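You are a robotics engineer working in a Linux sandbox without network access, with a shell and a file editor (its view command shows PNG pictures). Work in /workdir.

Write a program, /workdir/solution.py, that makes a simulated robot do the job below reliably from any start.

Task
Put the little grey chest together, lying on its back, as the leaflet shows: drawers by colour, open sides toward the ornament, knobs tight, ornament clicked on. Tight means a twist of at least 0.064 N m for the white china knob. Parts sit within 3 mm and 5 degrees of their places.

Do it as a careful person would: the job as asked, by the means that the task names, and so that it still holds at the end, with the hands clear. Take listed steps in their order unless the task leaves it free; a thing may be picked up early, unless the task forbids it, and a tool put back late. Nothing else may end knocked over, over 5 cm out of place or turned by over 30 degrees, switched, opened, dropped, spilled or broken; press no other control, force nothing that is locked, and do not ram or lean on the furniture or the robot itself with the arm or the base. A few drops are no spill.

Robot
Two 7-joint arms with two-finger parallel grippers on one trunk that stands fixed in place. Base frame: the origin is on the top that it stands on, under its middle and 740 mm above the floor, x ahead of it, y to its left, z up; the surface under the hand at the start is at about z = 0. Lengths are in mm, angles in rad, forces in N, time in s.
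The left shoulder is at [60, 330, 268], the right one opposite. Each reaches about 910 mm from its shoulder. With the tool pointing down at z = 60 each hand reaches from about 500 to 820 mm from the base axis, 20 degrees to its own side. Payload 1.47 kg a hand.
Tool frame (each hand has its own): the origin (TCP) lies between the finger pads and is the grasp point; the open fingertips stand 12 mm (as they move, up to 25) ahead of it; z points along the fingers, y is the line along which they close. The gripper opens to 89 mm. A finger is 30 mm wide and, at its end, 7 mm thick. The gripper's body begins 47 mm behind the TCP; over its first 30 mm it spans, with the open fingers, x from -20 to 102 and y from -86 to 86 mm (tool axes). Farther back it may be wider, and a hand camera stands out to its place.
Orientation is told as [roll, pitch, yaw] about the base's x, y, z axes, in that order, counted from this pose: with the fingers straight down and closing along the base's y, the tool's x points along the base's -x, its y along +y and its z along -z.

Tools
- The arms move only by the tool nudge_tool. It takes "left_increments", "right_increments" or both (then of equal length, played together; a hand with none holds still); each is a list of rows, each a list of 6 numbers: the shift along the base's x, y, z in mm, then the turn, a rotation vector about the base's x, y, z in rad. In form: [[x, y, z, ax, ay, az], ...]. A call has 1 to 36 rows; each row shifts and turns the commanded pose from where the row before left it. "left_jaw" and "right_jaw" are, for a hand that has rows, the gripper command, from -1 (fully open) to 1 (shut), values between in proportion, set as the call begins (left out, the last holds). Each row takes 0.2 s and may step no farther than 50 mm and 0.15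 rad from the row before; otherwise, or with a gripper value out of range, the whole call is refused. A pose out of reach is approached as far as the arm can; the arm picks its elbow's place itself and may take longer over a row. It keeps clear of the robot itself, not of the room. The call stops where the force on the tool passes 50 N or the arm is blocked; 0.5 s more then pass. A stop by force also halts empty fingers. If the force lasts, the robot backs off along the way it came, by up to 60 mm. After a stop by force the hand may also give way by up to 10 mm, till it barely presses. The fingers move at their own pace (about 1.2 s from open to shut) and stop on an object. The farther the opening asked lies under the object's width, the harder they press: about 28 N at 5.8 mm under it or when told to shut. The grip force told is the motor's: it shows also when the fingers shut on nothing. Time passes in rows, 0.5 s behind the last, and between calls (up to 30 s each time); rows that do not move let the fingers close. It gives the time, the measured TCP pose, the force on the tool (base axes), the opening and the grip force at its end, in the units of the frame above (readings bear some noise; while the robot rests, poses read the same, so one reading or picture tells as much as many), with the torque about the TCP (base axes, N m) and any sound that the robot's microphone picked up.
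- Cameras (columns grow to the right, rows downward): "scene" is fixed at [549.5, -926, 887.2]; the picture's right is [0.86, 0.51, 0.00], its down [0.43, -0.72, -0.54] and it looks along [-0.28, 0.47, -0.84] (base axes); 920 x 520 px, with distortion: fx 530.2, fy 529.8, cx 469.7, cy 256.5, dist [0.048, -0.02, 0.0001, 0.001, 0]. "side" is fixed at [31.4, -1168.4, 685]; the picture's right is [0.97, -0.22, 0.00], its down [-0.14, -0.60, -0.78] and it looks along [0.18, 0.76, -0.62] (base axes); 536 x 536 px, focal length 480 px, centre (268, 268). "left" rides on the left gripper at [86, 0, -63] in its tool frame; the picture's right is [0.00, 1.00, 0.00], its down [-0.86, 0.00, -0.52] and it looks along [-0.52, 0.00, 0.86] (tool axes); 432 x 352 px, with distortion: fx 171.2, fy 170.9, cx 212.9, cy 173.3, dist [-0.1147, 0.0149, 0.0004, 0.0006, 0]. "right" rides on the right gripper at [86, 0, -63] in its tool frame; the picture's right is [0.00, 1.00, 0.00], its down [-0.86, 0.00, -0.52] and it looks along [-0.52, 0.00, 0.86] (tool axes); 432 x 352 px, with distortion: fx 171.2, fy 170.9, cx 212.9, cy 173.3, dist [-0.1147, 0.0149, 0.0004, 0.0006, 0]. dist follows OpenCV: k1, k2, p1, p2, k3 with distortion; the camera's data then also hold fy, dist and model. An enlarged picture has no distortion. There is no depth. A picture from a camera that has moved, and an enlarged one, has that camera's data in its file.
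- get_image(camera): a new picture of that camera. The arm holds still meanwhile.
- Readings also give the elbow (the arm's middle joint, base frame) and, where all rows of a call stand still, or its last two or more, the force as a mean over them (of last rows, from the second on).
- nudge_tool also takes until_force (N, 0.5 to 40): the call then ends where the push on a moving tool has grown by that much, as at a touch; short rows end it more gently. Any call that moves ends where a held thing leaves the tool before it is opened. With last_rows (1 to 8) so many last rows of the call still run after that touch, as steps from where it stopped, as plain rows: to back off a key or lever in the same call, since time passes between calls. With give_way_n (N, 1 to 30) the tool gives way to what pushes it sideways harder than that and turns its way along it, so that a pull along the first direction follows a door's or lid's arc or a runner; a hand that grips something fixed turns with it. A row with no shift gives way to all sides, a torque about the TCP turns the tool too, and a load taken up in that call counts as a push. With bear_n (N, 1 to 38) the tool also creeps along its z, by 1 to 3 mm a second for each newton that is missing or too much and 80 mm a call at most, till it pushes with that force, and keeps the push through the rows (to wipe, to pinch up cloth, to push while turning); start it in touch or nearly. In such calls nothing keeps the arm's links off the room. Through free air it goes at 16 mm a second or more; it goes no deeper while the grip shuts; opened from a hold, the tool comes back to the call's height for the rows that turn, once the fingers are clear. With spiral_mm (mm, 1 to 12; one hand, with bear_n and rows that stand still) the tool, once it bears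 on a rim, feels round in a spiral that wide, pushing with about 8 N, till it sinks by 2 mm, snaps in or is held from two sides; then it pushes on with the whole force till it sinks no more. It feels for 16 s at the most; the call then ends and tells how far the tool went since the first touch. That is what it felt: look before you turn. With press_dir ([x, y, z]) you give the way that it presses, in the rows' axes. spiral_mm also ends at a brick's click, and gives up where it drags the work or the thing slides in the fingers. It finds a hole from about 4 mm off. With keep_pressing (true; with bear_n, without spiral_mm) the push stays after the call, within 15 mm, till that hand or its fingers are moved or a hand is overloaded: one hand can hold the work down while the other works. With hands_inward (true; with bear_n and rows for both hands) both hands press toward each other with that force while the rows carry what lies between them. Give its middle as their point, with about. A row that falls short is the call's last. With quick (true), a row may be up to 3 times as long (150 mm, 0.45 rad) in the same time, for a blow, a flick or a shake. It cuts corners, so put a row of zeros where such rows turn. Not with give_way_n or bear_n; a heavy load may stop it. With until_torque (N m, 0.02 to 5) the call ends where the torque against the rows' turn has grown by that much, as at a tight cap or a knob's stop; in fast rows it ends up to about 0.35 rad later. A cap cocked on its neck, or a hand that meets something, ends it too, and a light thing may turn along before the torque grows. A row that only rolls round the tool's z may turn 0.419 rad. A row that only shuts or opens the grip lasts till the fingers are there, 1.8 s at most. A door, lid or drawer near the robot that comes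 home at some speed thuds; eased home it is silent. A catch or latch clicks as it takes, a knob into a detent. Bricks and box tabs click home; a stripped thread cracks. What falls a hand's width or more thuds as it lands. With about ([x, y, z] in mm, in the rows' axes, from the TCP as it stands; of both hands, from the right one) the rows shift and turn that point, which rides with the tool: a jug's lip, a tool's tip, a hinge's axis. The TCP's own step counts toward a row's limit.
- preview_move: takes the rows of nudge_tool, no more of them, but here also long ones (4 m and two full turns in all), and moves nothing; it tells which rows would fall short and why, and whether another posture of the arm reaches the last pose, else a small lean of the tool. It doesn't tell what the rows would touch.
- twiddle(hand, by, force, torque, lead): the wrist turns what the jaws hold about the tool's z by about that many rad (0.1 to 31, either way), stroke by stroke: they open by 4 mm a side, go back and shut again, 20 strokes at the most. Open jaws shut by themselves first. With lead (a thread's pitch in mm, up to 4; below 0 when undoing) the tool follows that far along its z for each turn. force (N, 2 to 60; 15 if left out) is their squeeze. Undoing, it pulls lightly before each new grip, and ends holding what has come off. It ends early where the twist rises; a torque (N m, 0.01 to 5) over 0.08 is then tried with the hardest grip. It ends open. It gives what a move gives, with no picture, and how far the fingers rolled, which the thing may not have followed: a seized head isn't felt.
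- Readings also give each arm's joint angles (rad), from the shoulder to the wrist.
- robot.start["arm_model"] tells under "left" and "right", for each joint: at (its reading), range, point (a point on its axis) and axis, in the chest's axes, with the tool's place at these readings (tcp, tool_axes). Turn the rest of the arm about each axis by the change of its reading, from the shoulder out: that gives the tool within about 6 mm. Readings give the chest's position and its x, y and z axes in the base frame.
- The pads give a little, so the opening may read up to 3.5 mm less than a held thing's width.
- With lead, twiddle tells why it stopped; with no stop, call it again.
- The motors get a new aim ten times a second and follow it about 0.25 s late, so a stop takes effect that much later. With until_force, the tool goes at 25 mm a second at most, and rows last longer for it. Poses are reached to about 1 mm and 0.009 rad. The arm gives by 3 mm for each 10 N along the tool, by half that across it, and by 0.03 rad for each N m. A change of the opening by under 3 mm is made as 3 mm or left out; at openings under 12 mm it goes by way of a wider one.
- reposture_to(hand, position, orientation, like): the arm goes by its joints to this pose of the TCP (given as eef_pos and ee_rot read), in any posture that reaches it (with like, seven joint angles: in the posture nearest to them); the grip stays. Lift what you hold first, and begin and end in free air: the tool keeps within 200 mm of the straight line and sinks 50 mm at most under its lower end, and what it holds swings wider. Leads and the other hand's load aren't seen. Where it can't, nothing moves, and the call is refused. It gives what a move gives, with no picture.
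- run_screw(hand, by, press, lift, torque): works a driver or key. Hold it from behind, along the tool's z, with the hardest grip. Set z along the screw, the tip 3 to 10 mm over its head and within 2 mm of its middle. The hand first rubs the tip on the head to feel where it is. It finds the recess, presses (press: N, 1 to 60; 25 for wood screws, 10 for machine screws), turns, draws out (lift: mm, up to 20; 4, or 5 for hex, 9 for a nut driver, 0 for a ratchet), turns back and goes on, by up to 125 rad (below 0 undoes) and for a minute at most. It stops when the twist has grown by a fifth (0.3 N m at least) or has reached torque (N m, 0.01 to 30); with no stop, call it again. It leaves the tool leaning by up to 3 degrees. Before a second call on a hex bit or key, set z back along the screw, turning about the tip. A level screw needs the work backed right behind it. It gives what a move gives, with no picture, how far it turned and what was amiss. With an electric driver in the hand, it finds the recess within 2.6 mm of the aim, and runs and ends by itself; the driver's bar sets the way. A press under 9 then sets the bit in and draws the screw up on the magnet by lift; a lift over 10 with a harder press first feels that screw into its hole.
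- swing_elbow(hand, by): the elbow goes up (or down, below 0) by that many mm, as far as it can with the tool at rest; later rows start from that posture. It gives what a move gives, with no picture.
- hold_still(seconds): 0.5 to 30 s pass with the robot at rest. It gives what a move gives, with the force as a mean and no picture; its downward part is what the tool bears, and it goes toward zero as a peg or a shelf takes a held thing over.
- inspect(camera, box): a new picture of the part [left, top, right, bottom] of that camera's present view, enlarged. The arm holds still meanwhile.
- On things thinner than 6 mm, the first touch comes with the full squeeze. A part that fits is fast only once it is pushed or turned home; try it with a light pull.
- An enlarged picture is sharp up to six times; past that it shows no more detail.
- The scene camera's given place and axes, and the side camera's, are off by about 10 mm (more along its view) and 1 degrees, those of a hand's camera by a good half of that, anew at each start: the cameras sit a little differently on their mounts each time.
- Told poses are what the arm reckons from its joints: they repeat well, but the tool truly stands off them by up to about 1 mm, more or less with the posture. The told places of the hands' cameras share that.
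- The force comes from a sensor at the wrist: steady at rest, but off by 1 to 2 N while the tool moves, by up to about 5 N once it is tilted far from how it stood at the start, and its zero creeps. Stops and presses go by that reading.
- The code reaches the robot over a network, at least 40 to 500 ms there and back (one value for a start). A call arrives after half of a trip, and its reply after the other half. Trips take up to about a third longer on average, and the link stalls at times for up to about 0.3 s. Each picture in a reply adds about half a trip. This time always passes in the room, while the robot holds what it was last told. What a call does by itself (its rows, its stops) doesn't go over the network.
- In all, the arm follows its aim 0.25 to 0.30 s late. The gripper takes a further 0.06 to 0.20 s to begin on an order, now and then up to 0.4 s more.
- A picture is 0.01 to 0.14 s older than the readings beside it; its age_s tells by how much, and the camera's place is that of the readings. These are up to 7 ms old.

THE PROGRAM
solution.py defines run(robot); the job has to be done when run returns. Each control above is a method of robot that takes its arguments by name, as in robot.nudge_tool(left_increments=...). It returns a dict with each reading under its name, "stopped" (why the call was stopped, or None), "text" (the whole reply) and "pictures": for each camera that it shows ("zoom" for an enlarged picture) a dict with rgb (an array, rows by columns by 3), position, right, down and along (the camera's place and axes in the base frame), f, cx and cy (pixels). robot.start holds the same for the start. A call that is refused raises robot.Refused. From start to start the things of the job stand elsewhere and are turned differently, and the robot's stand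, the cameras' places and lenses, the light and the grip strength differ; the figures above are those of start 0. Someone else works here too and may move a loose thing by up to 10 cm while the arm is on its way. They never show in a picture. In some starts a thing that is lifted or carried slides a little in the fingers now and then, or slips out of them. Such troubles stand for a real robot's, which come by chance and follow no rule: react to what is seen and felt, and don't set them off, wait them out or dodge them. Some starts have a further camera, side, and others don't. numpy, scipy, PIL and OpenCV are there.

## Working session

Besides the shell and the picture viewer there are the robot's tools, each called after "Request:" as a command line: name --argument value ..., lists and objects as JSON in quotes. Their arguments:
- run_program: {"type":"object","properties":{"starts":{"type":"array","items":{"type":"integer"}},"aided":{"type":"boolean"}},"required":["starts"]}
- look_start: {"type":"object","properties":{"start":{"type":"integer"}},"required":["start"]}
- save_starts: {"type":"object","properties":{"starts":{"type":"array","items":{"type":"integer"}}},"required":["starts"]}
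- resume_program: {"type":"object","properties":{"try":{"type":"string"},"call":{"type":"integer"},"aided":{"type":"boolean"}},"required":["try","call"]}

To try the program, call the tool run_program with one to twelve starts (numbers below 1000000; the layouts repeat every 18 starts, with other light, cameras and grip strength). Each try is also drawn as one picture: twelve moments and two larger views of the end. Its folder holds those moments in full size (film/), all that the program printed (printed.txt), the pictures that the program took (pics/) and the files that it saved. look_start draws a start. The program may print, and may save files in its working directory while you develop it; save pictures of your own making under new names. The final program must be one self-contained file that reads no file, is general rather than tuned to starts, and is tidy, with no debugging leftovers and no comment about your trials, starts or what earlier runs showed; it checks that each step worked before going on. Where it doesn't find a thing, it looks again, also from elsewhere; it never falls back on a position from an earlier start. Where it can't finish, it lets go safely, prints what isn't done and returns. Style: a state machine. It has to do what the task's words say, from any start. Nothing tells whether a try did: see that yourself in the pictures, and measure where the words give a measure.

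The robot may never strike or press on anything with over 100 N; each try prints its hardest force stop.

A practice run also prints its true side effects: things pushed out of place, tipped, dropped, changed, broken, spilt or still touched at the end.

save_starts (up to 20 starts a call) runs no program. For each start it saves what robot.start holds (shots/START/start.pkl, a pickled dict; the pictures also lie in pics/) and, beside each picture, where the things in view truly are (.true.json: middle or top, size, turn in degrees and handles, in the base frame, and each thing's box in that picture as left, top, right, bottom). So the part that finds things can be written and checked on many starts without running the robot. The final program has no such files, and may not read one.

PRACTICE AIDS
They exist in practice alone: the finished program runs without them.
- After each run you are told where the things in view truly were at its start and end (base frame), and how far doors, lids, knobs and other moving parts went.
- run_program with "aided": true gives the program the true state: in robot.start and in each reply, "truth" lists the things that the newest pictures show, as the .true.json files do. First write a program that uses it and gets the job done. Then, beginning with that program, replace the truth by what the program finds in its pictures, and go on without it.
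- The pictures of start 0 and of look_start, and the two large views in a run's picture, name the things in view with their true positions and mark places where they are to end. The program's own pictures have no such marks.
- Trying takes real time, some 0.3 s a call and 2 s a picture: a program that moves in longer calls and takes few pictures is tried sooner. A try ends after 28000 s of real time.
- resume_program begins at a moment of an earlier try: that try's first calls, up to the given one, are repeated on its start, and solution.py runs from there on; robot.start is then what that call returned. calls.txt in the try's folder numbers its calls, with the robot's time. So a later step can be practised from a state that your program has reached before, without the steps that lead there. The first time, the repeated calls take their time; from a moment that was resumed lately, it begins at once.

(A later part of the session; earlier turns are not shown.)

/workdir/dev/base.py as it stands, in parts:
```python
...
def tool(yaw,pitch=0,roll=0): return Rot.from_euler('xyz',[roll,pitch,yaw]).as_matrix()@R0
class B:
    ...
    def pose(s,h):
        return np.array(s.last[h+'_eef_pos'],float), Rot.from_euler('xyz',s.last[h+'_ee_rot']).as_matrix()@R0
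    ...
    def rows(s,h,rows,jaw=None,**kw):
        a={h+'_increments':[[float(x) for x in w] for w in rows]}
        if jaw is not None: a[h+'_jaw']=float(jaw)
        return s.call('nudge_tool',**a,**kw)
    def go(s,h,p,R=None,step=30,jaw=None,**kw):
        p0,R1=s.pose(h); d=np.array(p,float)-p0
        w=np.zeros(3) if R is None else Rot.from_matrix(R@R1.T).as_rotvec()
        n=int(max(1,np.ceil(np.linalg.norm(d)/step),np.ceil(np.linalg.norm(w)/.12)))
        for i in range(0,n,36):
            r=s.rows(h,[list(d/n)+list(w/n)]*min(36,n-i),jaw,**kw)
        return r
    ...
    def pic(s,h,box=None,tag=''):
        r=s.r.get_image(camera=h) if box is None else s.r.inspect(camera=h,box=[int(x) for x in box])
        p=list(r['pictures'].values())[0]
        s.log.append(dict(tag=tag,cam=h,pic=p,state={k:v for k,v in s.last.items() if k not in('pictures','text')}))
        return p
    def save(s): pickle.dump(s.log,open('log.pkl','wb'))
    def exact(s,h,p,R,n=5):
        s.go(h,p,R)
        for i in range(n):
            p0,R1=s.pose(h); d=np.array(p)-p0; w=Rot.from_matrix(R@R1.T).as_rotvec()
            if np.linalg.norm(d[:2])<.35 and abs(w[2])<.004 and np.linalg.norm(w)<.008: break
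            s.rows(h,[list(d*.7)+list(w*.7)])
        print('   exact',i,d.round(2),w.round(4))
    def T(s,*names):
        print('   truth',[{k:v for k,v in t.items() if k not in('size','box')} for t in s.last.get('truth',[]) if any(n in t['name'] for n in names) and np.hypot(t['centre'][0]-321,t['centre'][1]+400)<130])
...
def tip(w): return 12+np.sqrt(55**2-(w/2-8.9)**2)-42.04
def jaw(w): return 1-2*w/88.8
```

View /workdir/v/a.png

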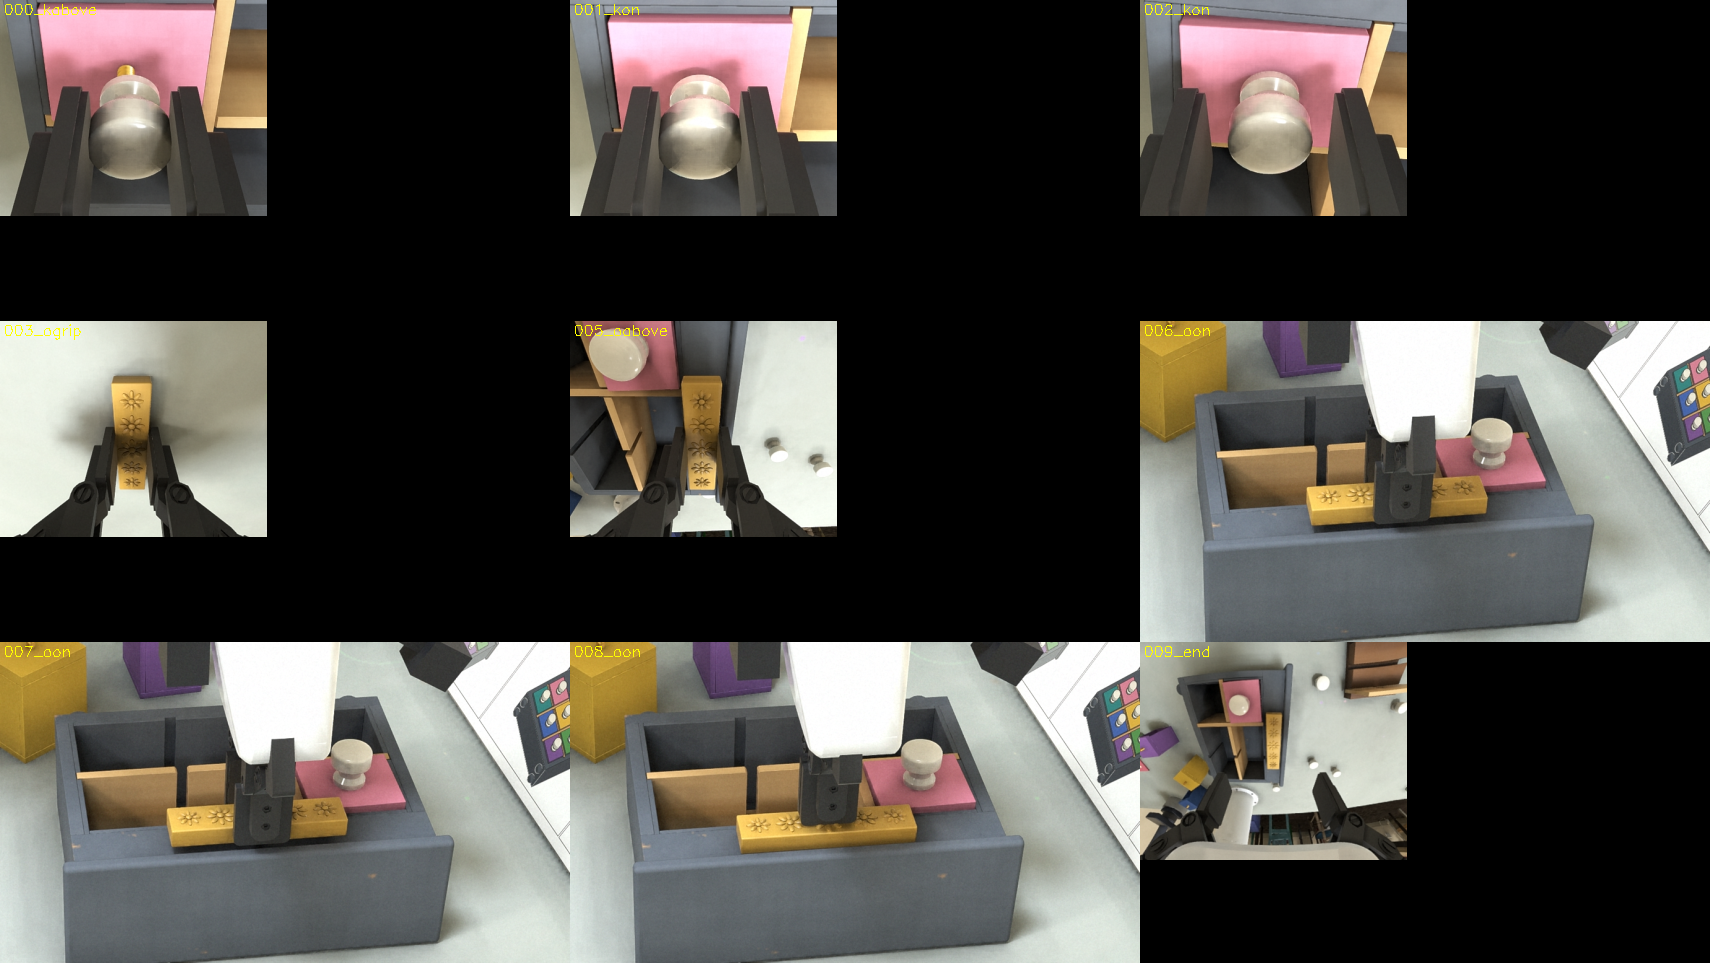

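```bash
cd /workdir; tail -4 runs/011_start6/calls.txt; cat dev/base.py > solution.py; cat >> solution.py <<'E'
def run(robot):
    b=B(robot); h='right'
    def txt(r): print([l[:90] for l in r['text'].split('\n') if not l.startswith(('left','right_','chest','right joints','clock'))])
    b.T=lambda *n: print('   truth',[(t['centre'],t['yaw'],t['foot_top_z'][0]) for t in b.last.get('truth',[]) if any(k in t['name'] for k in n) and t['centre'][2]>30])
    def sh(tag): l=b.last; print(tag,l[h+'_eef_pos'],l[h+'_ee_rot'][2],l[h+'_force'],l[h+'_ft_torque'],l[h+'_width'],l[h+'_gripper_force'])
    sh('start'); b.T('knob','pink','chest')
    for f in (14,18,22,26,30,35):
        r=b.rows(h,[[0,0,-.5,0,0,0]]*34,until_force=f); sh(f'push{f}'); txt(r)
    b.pic('scene',[430,200,580,310],'oon')
    b.go(h,b.pose(h)[0]+[0,0,50],jaw=jaw(40))
    k=[t for t in b.last['truth'] if 'knob' in t['name'] and t['centre'][2]>50][0]['centre']
    b.go(h,[k[0],k[1],160]);b.exact(h,[k[0],k[1]-.3,100-13+tip(24)],tool(3.0))
    b.rows(h,[[0]*6],jaw=1); sh('grip')
    for i in range(24):
        r=b.rows(h,[[0,0,0,0,0,-.04]]+[[0]*6]*2); sh('turn'); b.T('knob','pink','chest')
        if 'sound' in r['text'] or 'crack' in r['text']: txt(r)
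    b.save()
E
```

```text
105 374.7 s nudge_tool
106 375.1 s inspect
107 377.2 s nudge_tool
108 377.6 s get_image
```

Request:
resume_program --try "011_start6" --call 105 --aided true

```text
start 6: the program ran to its end; ended at 451 s after 36 calls; force stops 0; side effects: wc knob4 is still touched; picture: runs/012_start6/film.png
truly, at the start (base frame, mm): little grey chest middle [321.0, -406.0, 39.0], turned 175.0 degrees; long divider middle [468.0, -663.0, 41.0], turned -85.0 degrees; short divider middle [388.0, -671.0, 41.0], turned -85.0 degrees; short divider middle [428.0, -667.0, 41.0], turned -85.0 degrees; small pink drawer middle [432.0, -235.0, 40.0], turned -92.0 degrees; small yellow drawer middle [222.0, -240.0, 40.0], turned 31.0 degrees; small green drawer middle [310.0, -83.0, 40.0], turned 109.0 degrees; small teal drawer middle [478.0, -108.0, 40.0], turned 10.0 degrees; small blue drawer middle [107.0, -173.0, 40.0], turned -64.0 degrees; small purple drawer middle [327.0, -185.0, 40.0], turned -89.0 degrees; white china knob middle [121.0, -463.0, 13.0], turned -85.0 degrees; white china knob middle [168.0, -641.0, 13.0], turned 35.0 degrees; white china knob middle [210.0, -567.0, 13.0], turned 166.0 degrees; white china knob middle [397.0, -566.0, 13.0], turned 109.0 degrees; white china knob middle [276.0, -570.0, 13.0], turned 78.0 degrees; white china knob middle [350.0, -758.0, 13.0], turned -36.0 degrees
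truly, at the end (base frame, mm): little grey chest middle [321.0, -408.0, 39.0], turned 174.0 degrees; long divider middle [322.0, -401.0, 38.0], turned -6.0 degrees; short divider middle [388.0, -670.0, 41.0], turned -85.0 degrees; short divider middle [353.0, -404.0, 38.0], turned -96.0 degrees; small pink drawer middle [382.0, -436.0, 45.0], turned 172.0 degrees; small yellow drawer middle [222.0, -240.0, 40.0], turned 31.0 degrees; small green drawer middle [310.0, -83.0, 40.0], turned 109.0 degrees; small teal drawer middle [478.0, -108.0, 40.0], turned 10.0 degrees; small blue drawer middle [107.0, -173.0, 40.0], turned -64.0 degrees; small purple drawer middle [327.0, -185.0, 40.0], turned -89.0 degrees; white china knob middle [121.0, -463.0, 13.0], turned -85.0 degrees; white china knob middle [168.0, -641.0, 13.0], turned 35.0 degrees; white china knob middle [210.0, -567.0, 13.0], turned 166.0 degrees; white china knob middle [397.0, -566.0, 13.0], turned 109.0 degrees; white china knob middle [382.0, -435.0, 88.0], turned 74.0 degrees; white china knob middle [350.0, -758.0, 13.0], turned -36.0 degrees
.0, 0.0), ([382.0, -435.0, 45.0], 172.0, 5.0), ([382.0, -434.0, 88.0], 74.0, 75.0)]
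turn [382.3, -434.2, 111.7] 2.496 [0.0, -0.5, 0.2] [0.01, 0.0, 0.33] 24.0 28.2
   truth [([321.0, -407.0, 39.0], 174.0, 0.0), ([382.0, -435.0, 45.0], 172.0, 5.0), ([382.0, -434.0, 88.0], 74.0, 75.0)]
turn [382.1, -434.1, 111.7] 2.456 [-0.7, 0.1, 0.4] [0.05, 0.01, 0.3] 24.0 28.3
   truth [([321.0, -407.0, 39.0], 174.0, 0.0), ([382.0, -435.0, 45.0], 172.0, 5.0), ([382.0, -434.0, 88.0], 74.0, 75.0)]
turn [382.3, -434.2, 111.7] 2.415 [0.1, -0.9, 0.4] [0.04, -0.01, 0.28] 24.0 28.0
   truth [([321.0, -407.0, 39.0], 174.0, 0.0), ([382.0, -435.0, 45.0], 172.0, 5.0), ([382.0, -434.0, 88.0], 74.0, 75.0)]
turn [382.2, -434.1, 111.7] 2.375 [-0.3, -0.6, 0.3] [0.07, 0.0, 0.26] 24.0 27.9
   truth [([321.0, -407.0, 39.0], 174.0, 0.0), ([382.0, -435.0, 45.0], 172.0, 5.0), ([382.0, -434.0, 88.0], 74.0, 75.0)]
turn [382.3, -434.2, 111.7] 2.328 [-0.1, -0.7, 0.2] [0.09, 0.0, 0.25] 23.6 27.8
   truth [([321.0, -407.0, 39.0], 174.0, 0.0), ([382.0, -435.0, 45.0], 172.0, 5.0), ([382.0, -434.0, 88.0], 74.0, 75.0)]
turn [382.3, -434.2, 111.7] 2.293 [-0.3, -0.5, 0.0] [0.04, -0.02, 0.3] 23.6 27.9
   truth [([321.0, -407.0, 39.0], 174.0, 0.0), ([382.0, -435.0, 45.0], 172.0, 5.0), ([382.0, -434.0, 88.0], 74.0, 75.0)]
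turn [381.9, -433.9, 111.7] 2.255 [2.0, -0.4, 0.1] [0.07, -0.08, 0.35] 23.6 28.4
   truth [([321.0, -407.0, 39.0], 174.0, 0.0), ([382.0, -435.0, 45.0], 172.0, 5.0), ([382.0, -434.0, 88.0], 74.0, 75.0)]
turn [381.5, -434.6, 111.5] 2.213 [0.4, -0.2, 0.3] [0.08, -0.02, 0.35] 23.6 27.8
   truth [([321.0, -408.0, 39.0], 174.0, 0.0), ([382.0, -436.0, 45.0], 172.0, 5.0), ([382.0, -435.0, 88.0], 74.0, 75.0)]
turn [381.6, -434.4, 111.5] 2.176 [-0.2, -0.3, 0.2] [0.03, 0.0, 0.4] 24.0 28.0
   truth [([321.0, -408.0, 39.0], 174.0, 0.0), ([382.0, -436.0, 45.0], 172.0, 5.0), ([382.0, -435.0, 88.0], 74.0, 75.0)]
turn [381.5, -434.5, 111.4] 2.135 [-0.3, -0.3, 0.2] [0.04, 0.05, 0.35] 24.0 27.6
   truth [([321.0, -408.0, 39.0], 174.0, 0.0), ([382.0, -436.0, 45.0], 172.0, 5.0), ([382.0, -435.0, 88.0], 74.0, 75.0)]
turn [381.6, -434.5, 111.4] 2.098 [-0.1, -0.8, 0.3] [0.06, 0.01, 0.34] 24.0 28.0
   truth [([321.0, -408.0, 39.0], 174.0, 0.0), ([382.0, -436.0, 45.0], 172.0, 5.0), ([382.0, -435.0, 88.0], 74.0, 75.0)]
turn [381.7, -434.4, 111.4] 2.053 [-0.3, -0.4, 0.2] [0.05, -0.03, 0.3] 24.0 27.3
   truth [([321.0, -408.0, 39.0], 174.0, 0.0), ([382.0, -436.0, 45.0], 172.0, 5.0), ([382.0, -435.0, 88.0], 74.0, 75.0)]
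```

```bash
cd /workdir; ls; ls runs; head -c 6000 runs/012_start6/printed.txt
```

```text
dev
pics
runs
shots
solution.py
start0
v
002_start6
003_start1
004_start0
005_start6
006_start6
007_start6
008_start6
009_start6
010_start6
011_start6
012_start6
start [314.9, -469.4, 109.6] 3.046 [-0.7, 0.0, 1.2] [0.04, -0.05, 0.0] 0.0 21.8
   truth [([320.0, -407.0, 39.0], 174.0, 0.0), ([382.0, -434.0, 45.0], 176.0, 5.0), ([382.0, -434.0, 88.0], 82.0, 75.0)]
push14 [315.0, -469.4, 109.5] 3.046 [-0.4, -0.2, 1.4] [0.02, -0.02, 0.0] 0.0 22.3
['stopped in row 13 (right hand): the force on the tool changed by as much as was asked; the']
push18 [315.0, -469.5, 109.6] 3.046 [-0.6, -0.1, 2.0] [0.02, -0.04, 0.0] 0.0 22.2
['stopped in row 17 (right hand): the force on the tool changed by as much as was asked; the']
push22 [315.1, -469.5, 109.5] 3.046 [-0.4, -0.1, 1.8] [0.02, -0.01, 0.0] 0.0 22.2
['stopped in row 19 (right hand): the force on the tool changed by as much as was asked; the']
push26 [314.7, -469.5, 108.4] 3.045 [0.2, 0.9, 1.0] [-0.05, -0.02, 0.02] 0.0 0.0
['heard: snap', 'stopped in row 23 (right hand): the force on the tool changed by as much as was asked; the']
push30 [314.3, -469.5, 108.3] 3.046 [-0.8, -0.1, 1.0] [0.03, 0.01, 0.01] 0.0 5.8
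['stopped in row 24 (right hand): the force on the tool changed by as much as was asked; the']
push35 [314.7, -469.6, 108.4] 3.047 [-0.3, -0.3, 2.2] [0.04, -0.05, 0.01] 0.0 0.1
['stopped in row 27 (right hand): the force on the tool changed by as much as was asked; the']
   exact 1 [-0.2   0.    0.17] [-0.0017  0.0023 -0.    ]
grip [382.3, -434.2, 111.7] 3.0 [-0.1, -0.2, 0.5] [0.04, -0.02, 0.0] 24.0 27.9
turn [382.3, -434.2, 111.7] 2.96 [-0.2, -0.4, 0.3] [0.07, -0.03, 0.02] 24.0 27.7
   truth [([320.0, -407.0, 39.0], 174.0, 0.0), ([382.0, -434.0, 45.0], 174.0, 5.0), ([382.0, -434.0, 88.0], 80.0, 75.0)]
turn [382.3, -434.2, 111.7] 2.929 [-0.3, -0.2, 0.7] [0.04, -0.02, 0.12] 24.0 27.5
   truth [([320.0, -407.0, 39.0], 174.0, 0.0), ([382.0, -434.0, 45.0], 173.0, 5.0), ([382.0, -434.0, 88.0], 78.0, 75.0)]
turn [382.3, -434.1, 111.7] 2.885 [-0.3, -0.2, 0.3] [0.03, -0.02, 0.12] 24.0 27.6
   truth [([320.0, -407.0, 39.0], 174.0, 0.0), ([382.0, -434.0, 45.0], 173.0, 5.0), ([382.0, -434.0, 88.0], 76.0, 75.0)]
turn [382.4, -434.1, 111.7] 2.854 [-0.1, -0.5, 0.2] [0.02, -0.03, 0.31] 24.0 27.6
   truth [([320.0, -407.0, 39.0], 174.0, 0.0), ([382.0, -434.0, 45.0], 172.0, 5.0), ([382.0, -434.0, 88.0], 75.0, 75.0)]
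turn [381.8, -434.3, 111.8] 2.816 [0.6, 1.1, 0.1] [0.06, -0.06, 0.26] 24.0 28.1
   truth [([321.0, -407.0, 39.0], 174.0, 0.0), ([382.0, -434.0, 45.0], 172.0, 5.0), ([382.0, -434.0, 88.0], 74.0, 75.0)]
turn [381.8, -434.2, 111.7] 2.768 [-0.3, -0.3, 0.3] [0.06, -0.02, 0.27] 24.0 27.2
   truth [([321.0, -407.0, 39.0], 174.0, 0.0), ([382.0, -435.0, 45.0], 172.0, 5.0), ([382.0, -434.0, 88.0], 74.0, 75.0)]
turn [381.9, -434.2, 111.7] 2.735 [-0.1, -0.4, 0.1] [0.02, -0.02, 0.25] 23.6 27.7
   truth [([321.0, -407.0, 39.0], 174.0, 0.0), ([382.0, -435.0, 45.0], 172.0, 5.0), ([382.0, -434.0, 88.0], 74.0, 75.0)]
turn [382.0, -434.2, 111.7] 2.691 [0.0, -0.6, 0.2] [0.04, 0.0, 0.3] 23.6 27.6
   truth [([321.0, -407.0, 39.0], 174.0, 0.0), ([382.0, -435.0, 45.0], 172.0, 5.0), ([382.0, -434.0, 88.0], 74.0, 75.0)]
turn [382.0, -434.2, 111.7] 2.656 [-0.2, -0.7, 0.3] [0.05, -0.02, 0.34] 23.6 28.2
   truth [([321.0, -407.0, 39.0], 174.0, 0.0), ([382.0, -435.0, 45.0], 172.0, 5.0), ([382.0, -434.0, 88.0], 74.0, 75.0)]
turn [382.1, -434.2, 111.8] 2.614 [-0.2, -0.7, 0.3] [0.04, -0.01, 0.41] 23.6 28.0
   truth [([321.0, -407.0, 39.0], 174.0, 0.0), ([382.0, -435.0, 45.0], 172.0, 5.0), ([382.0, -434.0, 88.0], 74.0, 75.0)]
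turn [382.2, -434.2, 111.8] 2.574 [-0.1, -0.8, 0.2] [0.06, 0.0, 0.39] 24.0 28.3
   truth [([321.0, -407.0, 39.0], 174.0, 0.0), ([382.0, -435.0, 45.0], 172.0, 5.0), ([382.0, -434.0, 88.0], 74.0, 75.0)]
turn [382.2, -434.2, 111.7] 2.532 [-0.2, -0.8, -0.1] [0.05, 0.01, 0.37] 24.0 28.2
   truth [([321.0, -407.0, 39.0], 174.0, 0.0), ([382.0, -435.0, 45.0], 172.0, 5.0), ([382.0, -434.0, 88.0], 74.0, 75.0)]
turn [382.3, -434.2, 111.7] 2.496 [0.0, -0.5, 0.2] [0.01, 0.0, 0.33] 24.0 28.2
   truth [([321.0, -407.0, 39.0], 174.0, 0.0), ([382.0, -435.0, 45.0], 172.0, 5.0), ([382.0, -434.0, 88.0], 74.0, 75.0)]
turn [382.1, -434.1, 111.7] 2.456 [-0.7, 0.1, 0.4] [0.05, 0.01, 0.3] 24.0 28.3
   truth [([321.0, -407.0, 39.0], 174.0, 0.0), ([382.0, -435.0, 45.0], 172.0, 5.0), ([382.0, -434.0, 88.0], 74.0, 75.0)]
turn [382.3, -434.2, 111.7] 2.415 [0.1, -0.9, 0.4] [0.04, -0.01, 0.28] 24.0 28.0
   truth [([321.0, -407.0, 39.0], 174.0, 0.0), ([382.0, -435.0, 45.0], 172.0, 5.0), ([382.0, -434.0, 88.0], 74.0, 75.0)]
turn [382.2, -434.1, 111.7] 2.375 [-0.3, -0.6, 0.3] [0.07, 0.0, 0.26] 24.0 27.9
   truth [([321.0, -407.0, 39.0], 174.0, 0.0), ([382.0, -435.0, 45.0], 172.0, 5.0), ([382.0, -434.0, 88.0], 74.0, 75.0)]
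turn [382.3, -434.2, 111.7] 2.328 [-0.1, -0.7, 0.2] [0.09, 0.0, 0.25] 23.6 27.8
   truth [([321.0, -407.0, 39.0], 174.0, 0.0), ([382.0, -435.0, 45.0], 172.0, 5.0), ([382.0, -434.0, 88.0], 74.0, 75.0)]
turn [382.3, -434.2, 111.7] 2.293 [-0.3, -0.5, 0.0] [0.04, -0.02, 0.3] 23.6 27.9
   truth [([321.0, -407.0, 39.0], 174.0, 0.0), ([382.0, -435.0, 45.0], 172.0, 5.0), ([382.0, -434.0, 88.0], 74.0, 75.0)]
turn [381.9, -433.9, 111.7] 2.255 [2.0, -0.4, 0.1] [0.07, -0.08, 0.35] 23.6 28.4
   truth [([321.0, -407.0, 39.0], 174.0, 0.0), ([382.0, -435.0, 45.0], 172.0, 5.0), ([382.0, -434.0, 88.0], 74.0, 75.0)]
turn [381.5, -434.6, 111.5] 2.213 [0.4, -0.2, 0.3] [0.08, -0.02, 0.35] 23.6 27.8
   truth [([321.0, -408.0, 39.0], 174.0, 0.0), ([382.0, -436.0, 45.0], 172.0, 5.0), ([382.0, -435.0, 88.0], 74.0, 75.0)]
turn [381.6, -434.4, 111.5] 2.176 [-0.2, -0.3, 0.2] [0.03, 0.0, 0.4] 24.0 28.0
   truth [([321.0, -408.0, 39.0], 174.0, 0.0), ([382.0, -436.0, 45.0], 172.0, 5.0), ([382.0, -435.0, 88.0], 74.0, 75.0)]
turn [381.5, -434.5, 111.4] 2.135 [-0.3, -0.3, 0.2] [0.04, 0.05, 0.35] 24.0 27.6
   truth [([321.0, -408.0, 39.0], 174.0, 0.0), ([382.0, -436.0, 45.0], 172.0, 5.0), ([382.0, -435.0, 88.0], 74.0, 75.0)]
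turn [381.6, -434.5, 111.4] 2.098 [-0.1, -0.8, 0.3] [0.06, 0.01, 0.34] 24.0 28.0
   truth [([321.0, -408.0, 39.0], 174.0, 0.0), ([382.0, -436.0, 45.0
```

```bash
cd /workdir; cat dev/base.py; cat dev/meas.py; ls dev; tail -n 80 solution.py
```

```text
import numpy as np, cv2, pickle, json
from scipy.spatial.transform import Rotation as Rot
R0=np.diag([-1.,1,-1])
def rz(a): return Rot.from_rotvec([0,0,a]).as_matrix()
def tool(yaw,pitch=0,roll=0): return Rot.from_euler('xyz',[roll,pitch,yaw]).as_matrix()@R0
class B:
    def __init__(s,robot):
        s.r=robot; s.last=robot.start; s.log=[]
    def pose(s,h):
        return np.array(s.last[h+'_eef_pos'],float), Rot.from_euler('xyz',s.last[h+'_ee_rot']).as_matrix()@R0
    def call(s,name,**kw):
        r=getattr(s.r,name)(**kw)
        if 'left_eef_pos' in r: s.last=r
        return r
    def rows(s,h,rows,jaw=None,**kw):
        a={h+'_increments':[[float(x) for x in w] for w in rows]}
        if jaw is not None: a[h+'_jaw']=float(jaw)
        return s.call('nudge_tool',**a,**kw)
    def go(s,h,p,R=None,step=30,jaw=None,**kw):
        p0,R1=s.pose(h); d=np.array(p,float)-p0
        w=np.zeros(3) if R is None else Rot.from_matrix(R@R1.T).as_rotvec()
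        n=int(max(1,np.ceil(np.linalg.norm(d)/step),np.ceil(np.linalg.norm(w)/.12)))
        for i in range(0,n,36):
            r=s.rows(h,[list(d/n)+list(w/n)]*min(36,n-i),jaw,**kw)
        return r
    def show(s,h,tag=''):
        l=s.last
        extra={k:v for k,v in l.items() if 'joints allow' not in k and 'mean force' not in k and not k.startswith('stopped in') and not any(k.endswith(e) for e in ('eef_pos','ee_rot','_force','ft_torque','_width','joint angles','_elbow','text','truth','pictures','clock','chest position','chest axes','arm_model')) and v is not None}
        print(tag,l['clock'],l[h+'_eef_pos'],l[h+'_ee_rot'],'F',l[h+'_force'],'T',l[h+'_ft_torque'],'w',l[h+'_width'],l[h+'_gripper_force'],'q',l[h+'_joint angles'],extra)
    def pic(s,h,box=None,tag=''):
        r=s.r.get_image(camera=h) if box is None else s.r.inspect(camera=h,box=[int(x) for x in box])
        p=list(r['pictures'].values())[0]
        s.log.append(dict(tag=tag,cam=h,pic=p,state={k:v for k,v in s.last.items() if k not in('pictures','text')}))
        return p
    def save(s): pickle.dump(s.log,open('log.pkl','wb'))
    def exact(s,h,p,R,n=5):
        s.go(h,p,R)
        for i in range(n):
            p0,R1=s.pose(h); d=np.array(p)-p0; w=Rot.from_matrix(R@R1.T).as_rotvec()
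            if np.linalg.norm(d[:2])<.35 and abs(w[2])<.004 and np.linalg.norm(w)<.008: break
            s.rows(h,[list(d*.7)+list(w*.7)])
        print('   exact',i,d.round(2),w.round(4))
    def T(s,*names):
        print('   truth',[{k:v for k,v in t.items() if k not in('size','box')} for t in s.last.get('truth',[]) if any(n in t['name'] for n in names) and np.hypot(t['centre'][0]-321,t['centre'][1]+400)<130])
    def down(s,h,d,f=6,step=2):
        s.rows(h,[[0,0,-step,0,0,0]]*int(d/step),until_force=f); s.show(h,'down')
def tip(w): return 12+np.sqrt(55**2-(w/2-8.9)**2)-42.04
def jaw(w): return 1-2*w/88.8
import numpy as np, cv2, pickle
from scipy.spatial.transform import Rotation as Rot
def rv(w): return Rot.from_rotvec(w).as_matrix()
class View:
    def __init__(s,pic):
        s.pic=pic; s.rgb=pic['rgb']; s.img=cv2.GaussianBlur(s.rgb.astype(np.float32),(0,0),.6)
        A=np.array([pic['right'],pic['down'],pic['along']],float).T
        u,_,vt=np.linalg.svd(A); s.A=u@vt; s.p=np.array(pic['position'],float)
        s.f=np.array([pic['f'],pic.get('fy',pic['f'])]); s.c=np.array([pic['cx'],pic['cy']]); s.d=pic.get('dist')
    def cam(s,m): return s.p+s.A@m[:3], s.A@rv(m[3:6]*1e-3)
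    def proj(s,X,m):
        p,A=s.cam(m); Y=(X-p)@A; x=Y[:,:2]/np.maximum(Y[:,2:],1)
        if s.d is not None:
            k1,k2,p1,p2,k3=s.d; r2=np.minimum((x**2).sum(1,keepdims=True),4); a,b=x[:,:1],x[:,1:]
            x=x*(1+k1*r2+k2*r2**2)+np.hstack([2*p1*a*b+p2*(r2+2*a*a),p1*(r2+2*b*b)+2*p2*a*b])
        return x*s.f+s.c
def hidden(X,eye,boxes,eps=.25):
    d=eye-X; d=np.where(abs(d)<1e-9,1e-9,d); hid=np.zeros(len(X),bool)
    for lo,hi in boxes:
        a=(np.array(lo)+eps-X)/d; b=(np.array(hi)-eps-X)/d
        t0=np.minimum(a,b).max(1); t1=np.maximum(a,b).min(1)
        hid|=(t1>np.maximum(t0,0))&(t0<1)
    return hid
def search(v,u,t,k):
    n=np.stack([-t[:,1],t[:,0]],1); o=np.arange(-k-1,k+1.01,.5)
    pr=0
    for s in (-2,-1,0,1,2):
        g=(u+t*s)[:,None]+n[:,None]*o[None,:,None]
        pr=pr+cv2.remap(v.img,g[...,0].astype(np.float32),g[...,1].astype(np.float32),cv2.INTER_CUBIC,borderMode=cv2.BORDER_REPLICATE)/5
    G=np.linalg.norm(pr[:,2:]-pr[:,:-2],axis=2); o=o[1:-1]
    pk=(G[:,1:-1]>=G[:,2:])&(G[:,1:-1]>=G[:,:-2])
    sc=G[:,1:-1]*pk*np.exp(-.5*(o[1:-1]/(k*.7))**2); j=sc.argmax(1)+1; i=np.arange(len(u))
    a,b,c=G[i,j-1],G[i,j],G[i,j+1]
    off=o[j]+.25*(a-c)/np.minimum(a-2*b+c,-1e-6)
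    return n,off,b*(sc.max(1)>0)
def sample(segs,counts):
    P=[];T=[];I=[]
    for k,((a,b),n) in enumerate(zip(segs,counts)):
        a=np.array(a,float);b=np.array(b,float); s=(np.arange(n)+1)/(n+1)
        P.append(a+s[:,None]*(b-a));T.append(np.tile((b-a)/np.linalg.norm(b-a),(n,1)));I+= [k]*n
    return np.vstack(P),np.vstack(T),np.array(I)
def bundle(views,model,par,free,ks,prior={},viewsig=.3,draw=None,thr=4,step=2.5):
    """model(par)->(segs,boxes,R,p); par holds m0..m5 (mount); every pose has a small own error"""
    keys=sorted(set(tuple(np.round(v.p/3)) for v in views)); vi=[keys.index(tuple(np.round(v.p/3))) for v in views]
    x=np.array([par[k] for k in free]+[0]*(6*len(keys)),float); x0=x.copy()
    sig=np.array([prior.get(k,1e3) for k in free]+[viewsig]*0+([viewsig]*3+[viewsig*3]*3)*len(keys))
    counts=[max(2,int(np.linalg.norm(np.subtract(a,b))/step)) for a,b in model(par)[0]]
    def state(x):
        q=dict(par);q.update(zip(free,x)); segs,boxes,R,p=model(q); P,T,I=sample(segs,counts)
        m=np.array([q['m%d'%i] for i in range(6)]); e=x[len(free):].reshape(-1,6)
        return q,P,T,I,boxes,R,p,[m+e[i] for i in vi]
    for k in ks:
        q,P,T,I,boxes,R,p,ms=state(x); obs=[]
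        for v,m in zip(views,ms):
            u=v.proj(P@R.T+p,m); t=v.proj((P+T*.1)@R.T+p,m)-u; L=np.linalg.norm(t,axis=1,keepdims=True); t/=L+1e-9
            h,w=v.rgb.shape[:2]; eye=R.T@(v.cam(m)[0]-p)
            ok=(u[:,0]>5)&(u[:,0]<w-6)&(u[:,1]>5)&(u[:,1]<h-6)&~hidden(P,eye,boxes)
            ix=np.nonzero(ok)[0]
            if len(ix)==0: obs.append((ix,np.zeros((0,2)),np.zeros((0,2)),np.zeros(0))); continue
            n,off,g=search(v,u[ix],t[ix],k); gd=g>thr
            obs.append((ix[gd],n[gd],(u[ix]+n*off[:,None])[gd],np.minimum(g[gd]/12,1)))
        def res(x):
            q,P,T,I,boxes,R,p,ms=state(x); W=P@R.T+p
            return np.concatenate([((v.proj(W[ix],m)-y)*n).sum(1) for v,m,(ix,n,y,g) in zip(views,ms,obs)])
        g=np.concatenate([o[3] for o in obs]); r=res(x)
        J=np.stack([(res(x+1e-3*e)-r)/1e-3 for e in np.eye(len(x))],1); dx=np.zeros(len(x))
        for it in range(8):
            w=g/(1+((r+J@dx)/max(k*.25,.4))**2)**2*.3
            dx=-np.linalg.solve(J.T@(J*w[:,None])+np.diag(sig**-2.),J.T@(w*r)+(x-x0)/sig**2)
        x=x+dx; r=res(x)
    print('n',len(r),'med|r|',np.median(abs(r)).round(3),'view err rms',x[len(free):].reshape(-1,6).std(0).round(2))
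    q,P,T,I,boxes,R,p,ms=state(x)
    if draw:
        for j,(v,m,(ix,n,y,g)) in enumerate(zip(views,ms,obs)):
            im=cv2.resize(v.rgb[...,::-1],None,fx=2,fy=2,interpolation=cv2.INTER_CUBIC)
            vis=~hidden(P,R.T@(v.cam(m)[0]-p),boxes)
            for a in v.proj(P[vis]@R.T+p,m):
                if abs(a).max()<2000: cv2.circle(im,tuple(int(c) for c in (a*2+.5)*16),16,(0,0,255),-1,cv2.LINE_AA,4)
            cv2.imwrite(f'v/{draw}{j:02d}.png',im)
    return q
def ortho(v,m,R,p,z,ext,res=.25):
    xs=np.arange(ext[0],ext[1],res);ys=np.arange(ext[3],ext[2],-res);X,Y=np.meshgrid(xs,ys)
    u=v.proj(np.stack([X.ravel(),Y.ravel(),np.full(X.size,z)],1)@R.T+p,m).reshape(X.shape+(2,)).astype(np.float32)
    im=cv2.remap(v.rgb[...,::-1],u[...,0],u[...,1],cv2.INTER_CUBIC)
    for x in range(int(np.ceil(ext[0]/10))*10,int(ext[1]),10):
        cv2.line(im,(int((x-ext[0])/res),0),(int((x-ext[0])/res),8),(0,0,255)); 
        if x%20==0: cv2.putText(im,str(x),(int((x-ext[0])/res)-10,20),0,.35,(0,0,255))
    for y in range(int(np.ceil(ext[2]/10))*10,int(ext[3]),10):
        cv2.line(im,(0,int((ext[3]-y)/res)),(8,int((ext[3]-y)/res)),(0,0,255)); cv2.putText(im,str(y),(10,int((ext[3]-y)/res)+3),0,.35,(0,0,255))
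    return im
def show(q): print(' '.join(f'{k}={v:.2f}' for k,v in q.items()))
base.py
dump.py
meas.py
mont.py
import numpy as np, cv2, pickle, json
from scipy.spatial.transform import Rotation as Rot
R0=np.diag([-1.,1,-1])
def rz(a): return Rot.from_rotvec([0,0,a]).as_matrix()
def tool(yaw,pitch=0,roll=0): return Rot.from_euler('xyz',[roll,pitch,yaw]).as_matrix()@R0
class B:
    def __init__(s,robot):
        s.r=robot; s.last=robot.start; s.log=[]
    def pose(s,h):
        return np.array(s.last[h+'_eef_pos'],float), Rot.from_euler('xyz',s.last[h+'_ee_rot']).as_matrix()@R0
    def call(s,name,**kw):
        r=getattr(s.r,name)(**kw)
        if 'left_eef_pos' in r: s.last=r
        return r
    def rows(s,h,rows,jaw=None,**kw):
        a={h+'_increments':[[float(x) for x in w] for w in rows]}
        if jaw is not None: a[h+'_jaw']=float(jaw)
        return s.call('nudge_tool',**a,**kw)
    def go(s,h,p,R=None,step=30,jaw=None,**kw):
        p0,R1=s.pose(h); d=np.array(p,float)-p0
        w=np.zeros(3) if R is None else Rot.from_matrix(R@R1.T).as_rotvec()
        n=int(max(1,np.ceil(np.linalg.norm(d)/step),np.ceil(np.linalg.norm(w)/.12)))
        for i in range(0,n,36):
            r=s.rows(h,[list(d/n)+list(w/n)]*min(36,n-i),jaw,**kw)
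        return r
    def show(s,h,tag=''):
        l=s.last
        extra={k:v for k,v in l.items() if 'joints allow' not in k and 'mean force' not in k and not k.startswith('stopped in') and not any(k.endswith(e) for e in ('eef_pos','ee_rot','_force','ft_torque','_width','joint angles','_elbow','text','truth','pictures','clock','chest position','chest axes','arm_model')) and v is not None}
        print(tag,l['clock'],l[h+'_eef_pos'],l[h+'_ee_rot'],'F',l[h+'_force'],'T',l[h+'_ft_torque'],'w',l[h+'_width'],l[h+'_gripper_force'],'q',l[h+'_joint angles'],extra)
    def pic(s,h,box=None,tag=''):
        r=s.r.get_image(camera=h) if box is None else s.r.inspect(camera=h,box=[int(x) for x in box])
        p=list(r['pictures'].values())[0]
        s.log.append(dict(tag=tag,cam=h,pic=p,state={k:v for k,v in s.last.items() if k not in('pictures','text')}))
        return p
    def save(s): pickle.dump(s.log,open('log.pkl','wb'))
    def exact(s,h,p,R,n=5):
        s.go(h,p,R)
        for i in range(n):
            p0,R1=s.pose(h); d=np.array(p)-p0; w=Rot.from_matrix(R@R1.T).as_rotvec()
            if np.linalg.norm(d[:2])<.35 and abs(w[2])<.004 and np.linalg.norm(w)<.008: break
            s.rows(h,[list(d*.7)+list(w*.7)])
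        print('   exact',i,d.round(2),w.round(4))
    def T(s,*names):
        print('   truth',[{k:v for k,v in t.items() if k not in('size','box')} for t in s.last.get('truth',[]) if any(n in t['name'] for n in names) and np.hypot(t['centre'][0]-321,t['centre'][1]+400)<130])
    def down(s,h,d,f=6,step=2):
        s.rows(h,[[0,0,-step,0,0,0]]*int(d/step),until_force=f); s.show(h,'down')
def tip(w): return 12+np.sqrt(55**2-(w/2-8.9)**2)-42.04
def jaw(w): return 1-2*w/88.8
def run(robot):
    b=B(robot); h='right'
    def txt(r): print([l[:90] for l in r['text'].split('\n') if not l.startswith(('left','right_','chest','right joints','clock'))])
    b.T=lambda *n: print('   truth',[(t['centre'],t['yaw'],t['foot_top_z'][0]) for t in b.last.get('truth',[]) if any(k in t['name'] for k in n) and t['centre'][2]>30])
    def sh(tag): l=b.last; print(tag,l[h+'_eef_pos'],l[h+'_ee_rot'][2],l[h+'_force'],l[h+'_ft_torque'],l[h+'_width'],l[h+'_gripper_force'])
    sh('start'); b.T('knob','pink','chest')
    for f in (14,18,22,26,30,35):
        r=b.rows(h,[[0,0,-.5,0,0,0]]*34,until_force=f); sh(f'push{f}'); txt(r)
    b.pic('scene',[430,200,580,310],'oon')
    b.go(h,b.pose(h)[0]+[0,0,50],jaw=jaw(40))
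    k=[t for t in b.last['truth'] if 'knob' in t['name'] and t['centre'][2]>50][0]['centre']
    b.go(h,[k[0],k[1],160]);b.exact(h,[k[0],k[1]-.3,100-13+tip(24)],tool(3.0))
    b.rows(h,[[0]*6],jaw=1); sh('grip')
    for i in range(24):
        r=b.rows(h,[[0,0,0,0,0,-.04]]+[[0]*6]*2); sh('turn'); b.T('knob','pink','chest')
        if 'sound' in r['text'] or 'crack' in r['text']: txt(r)
    b.save()
```

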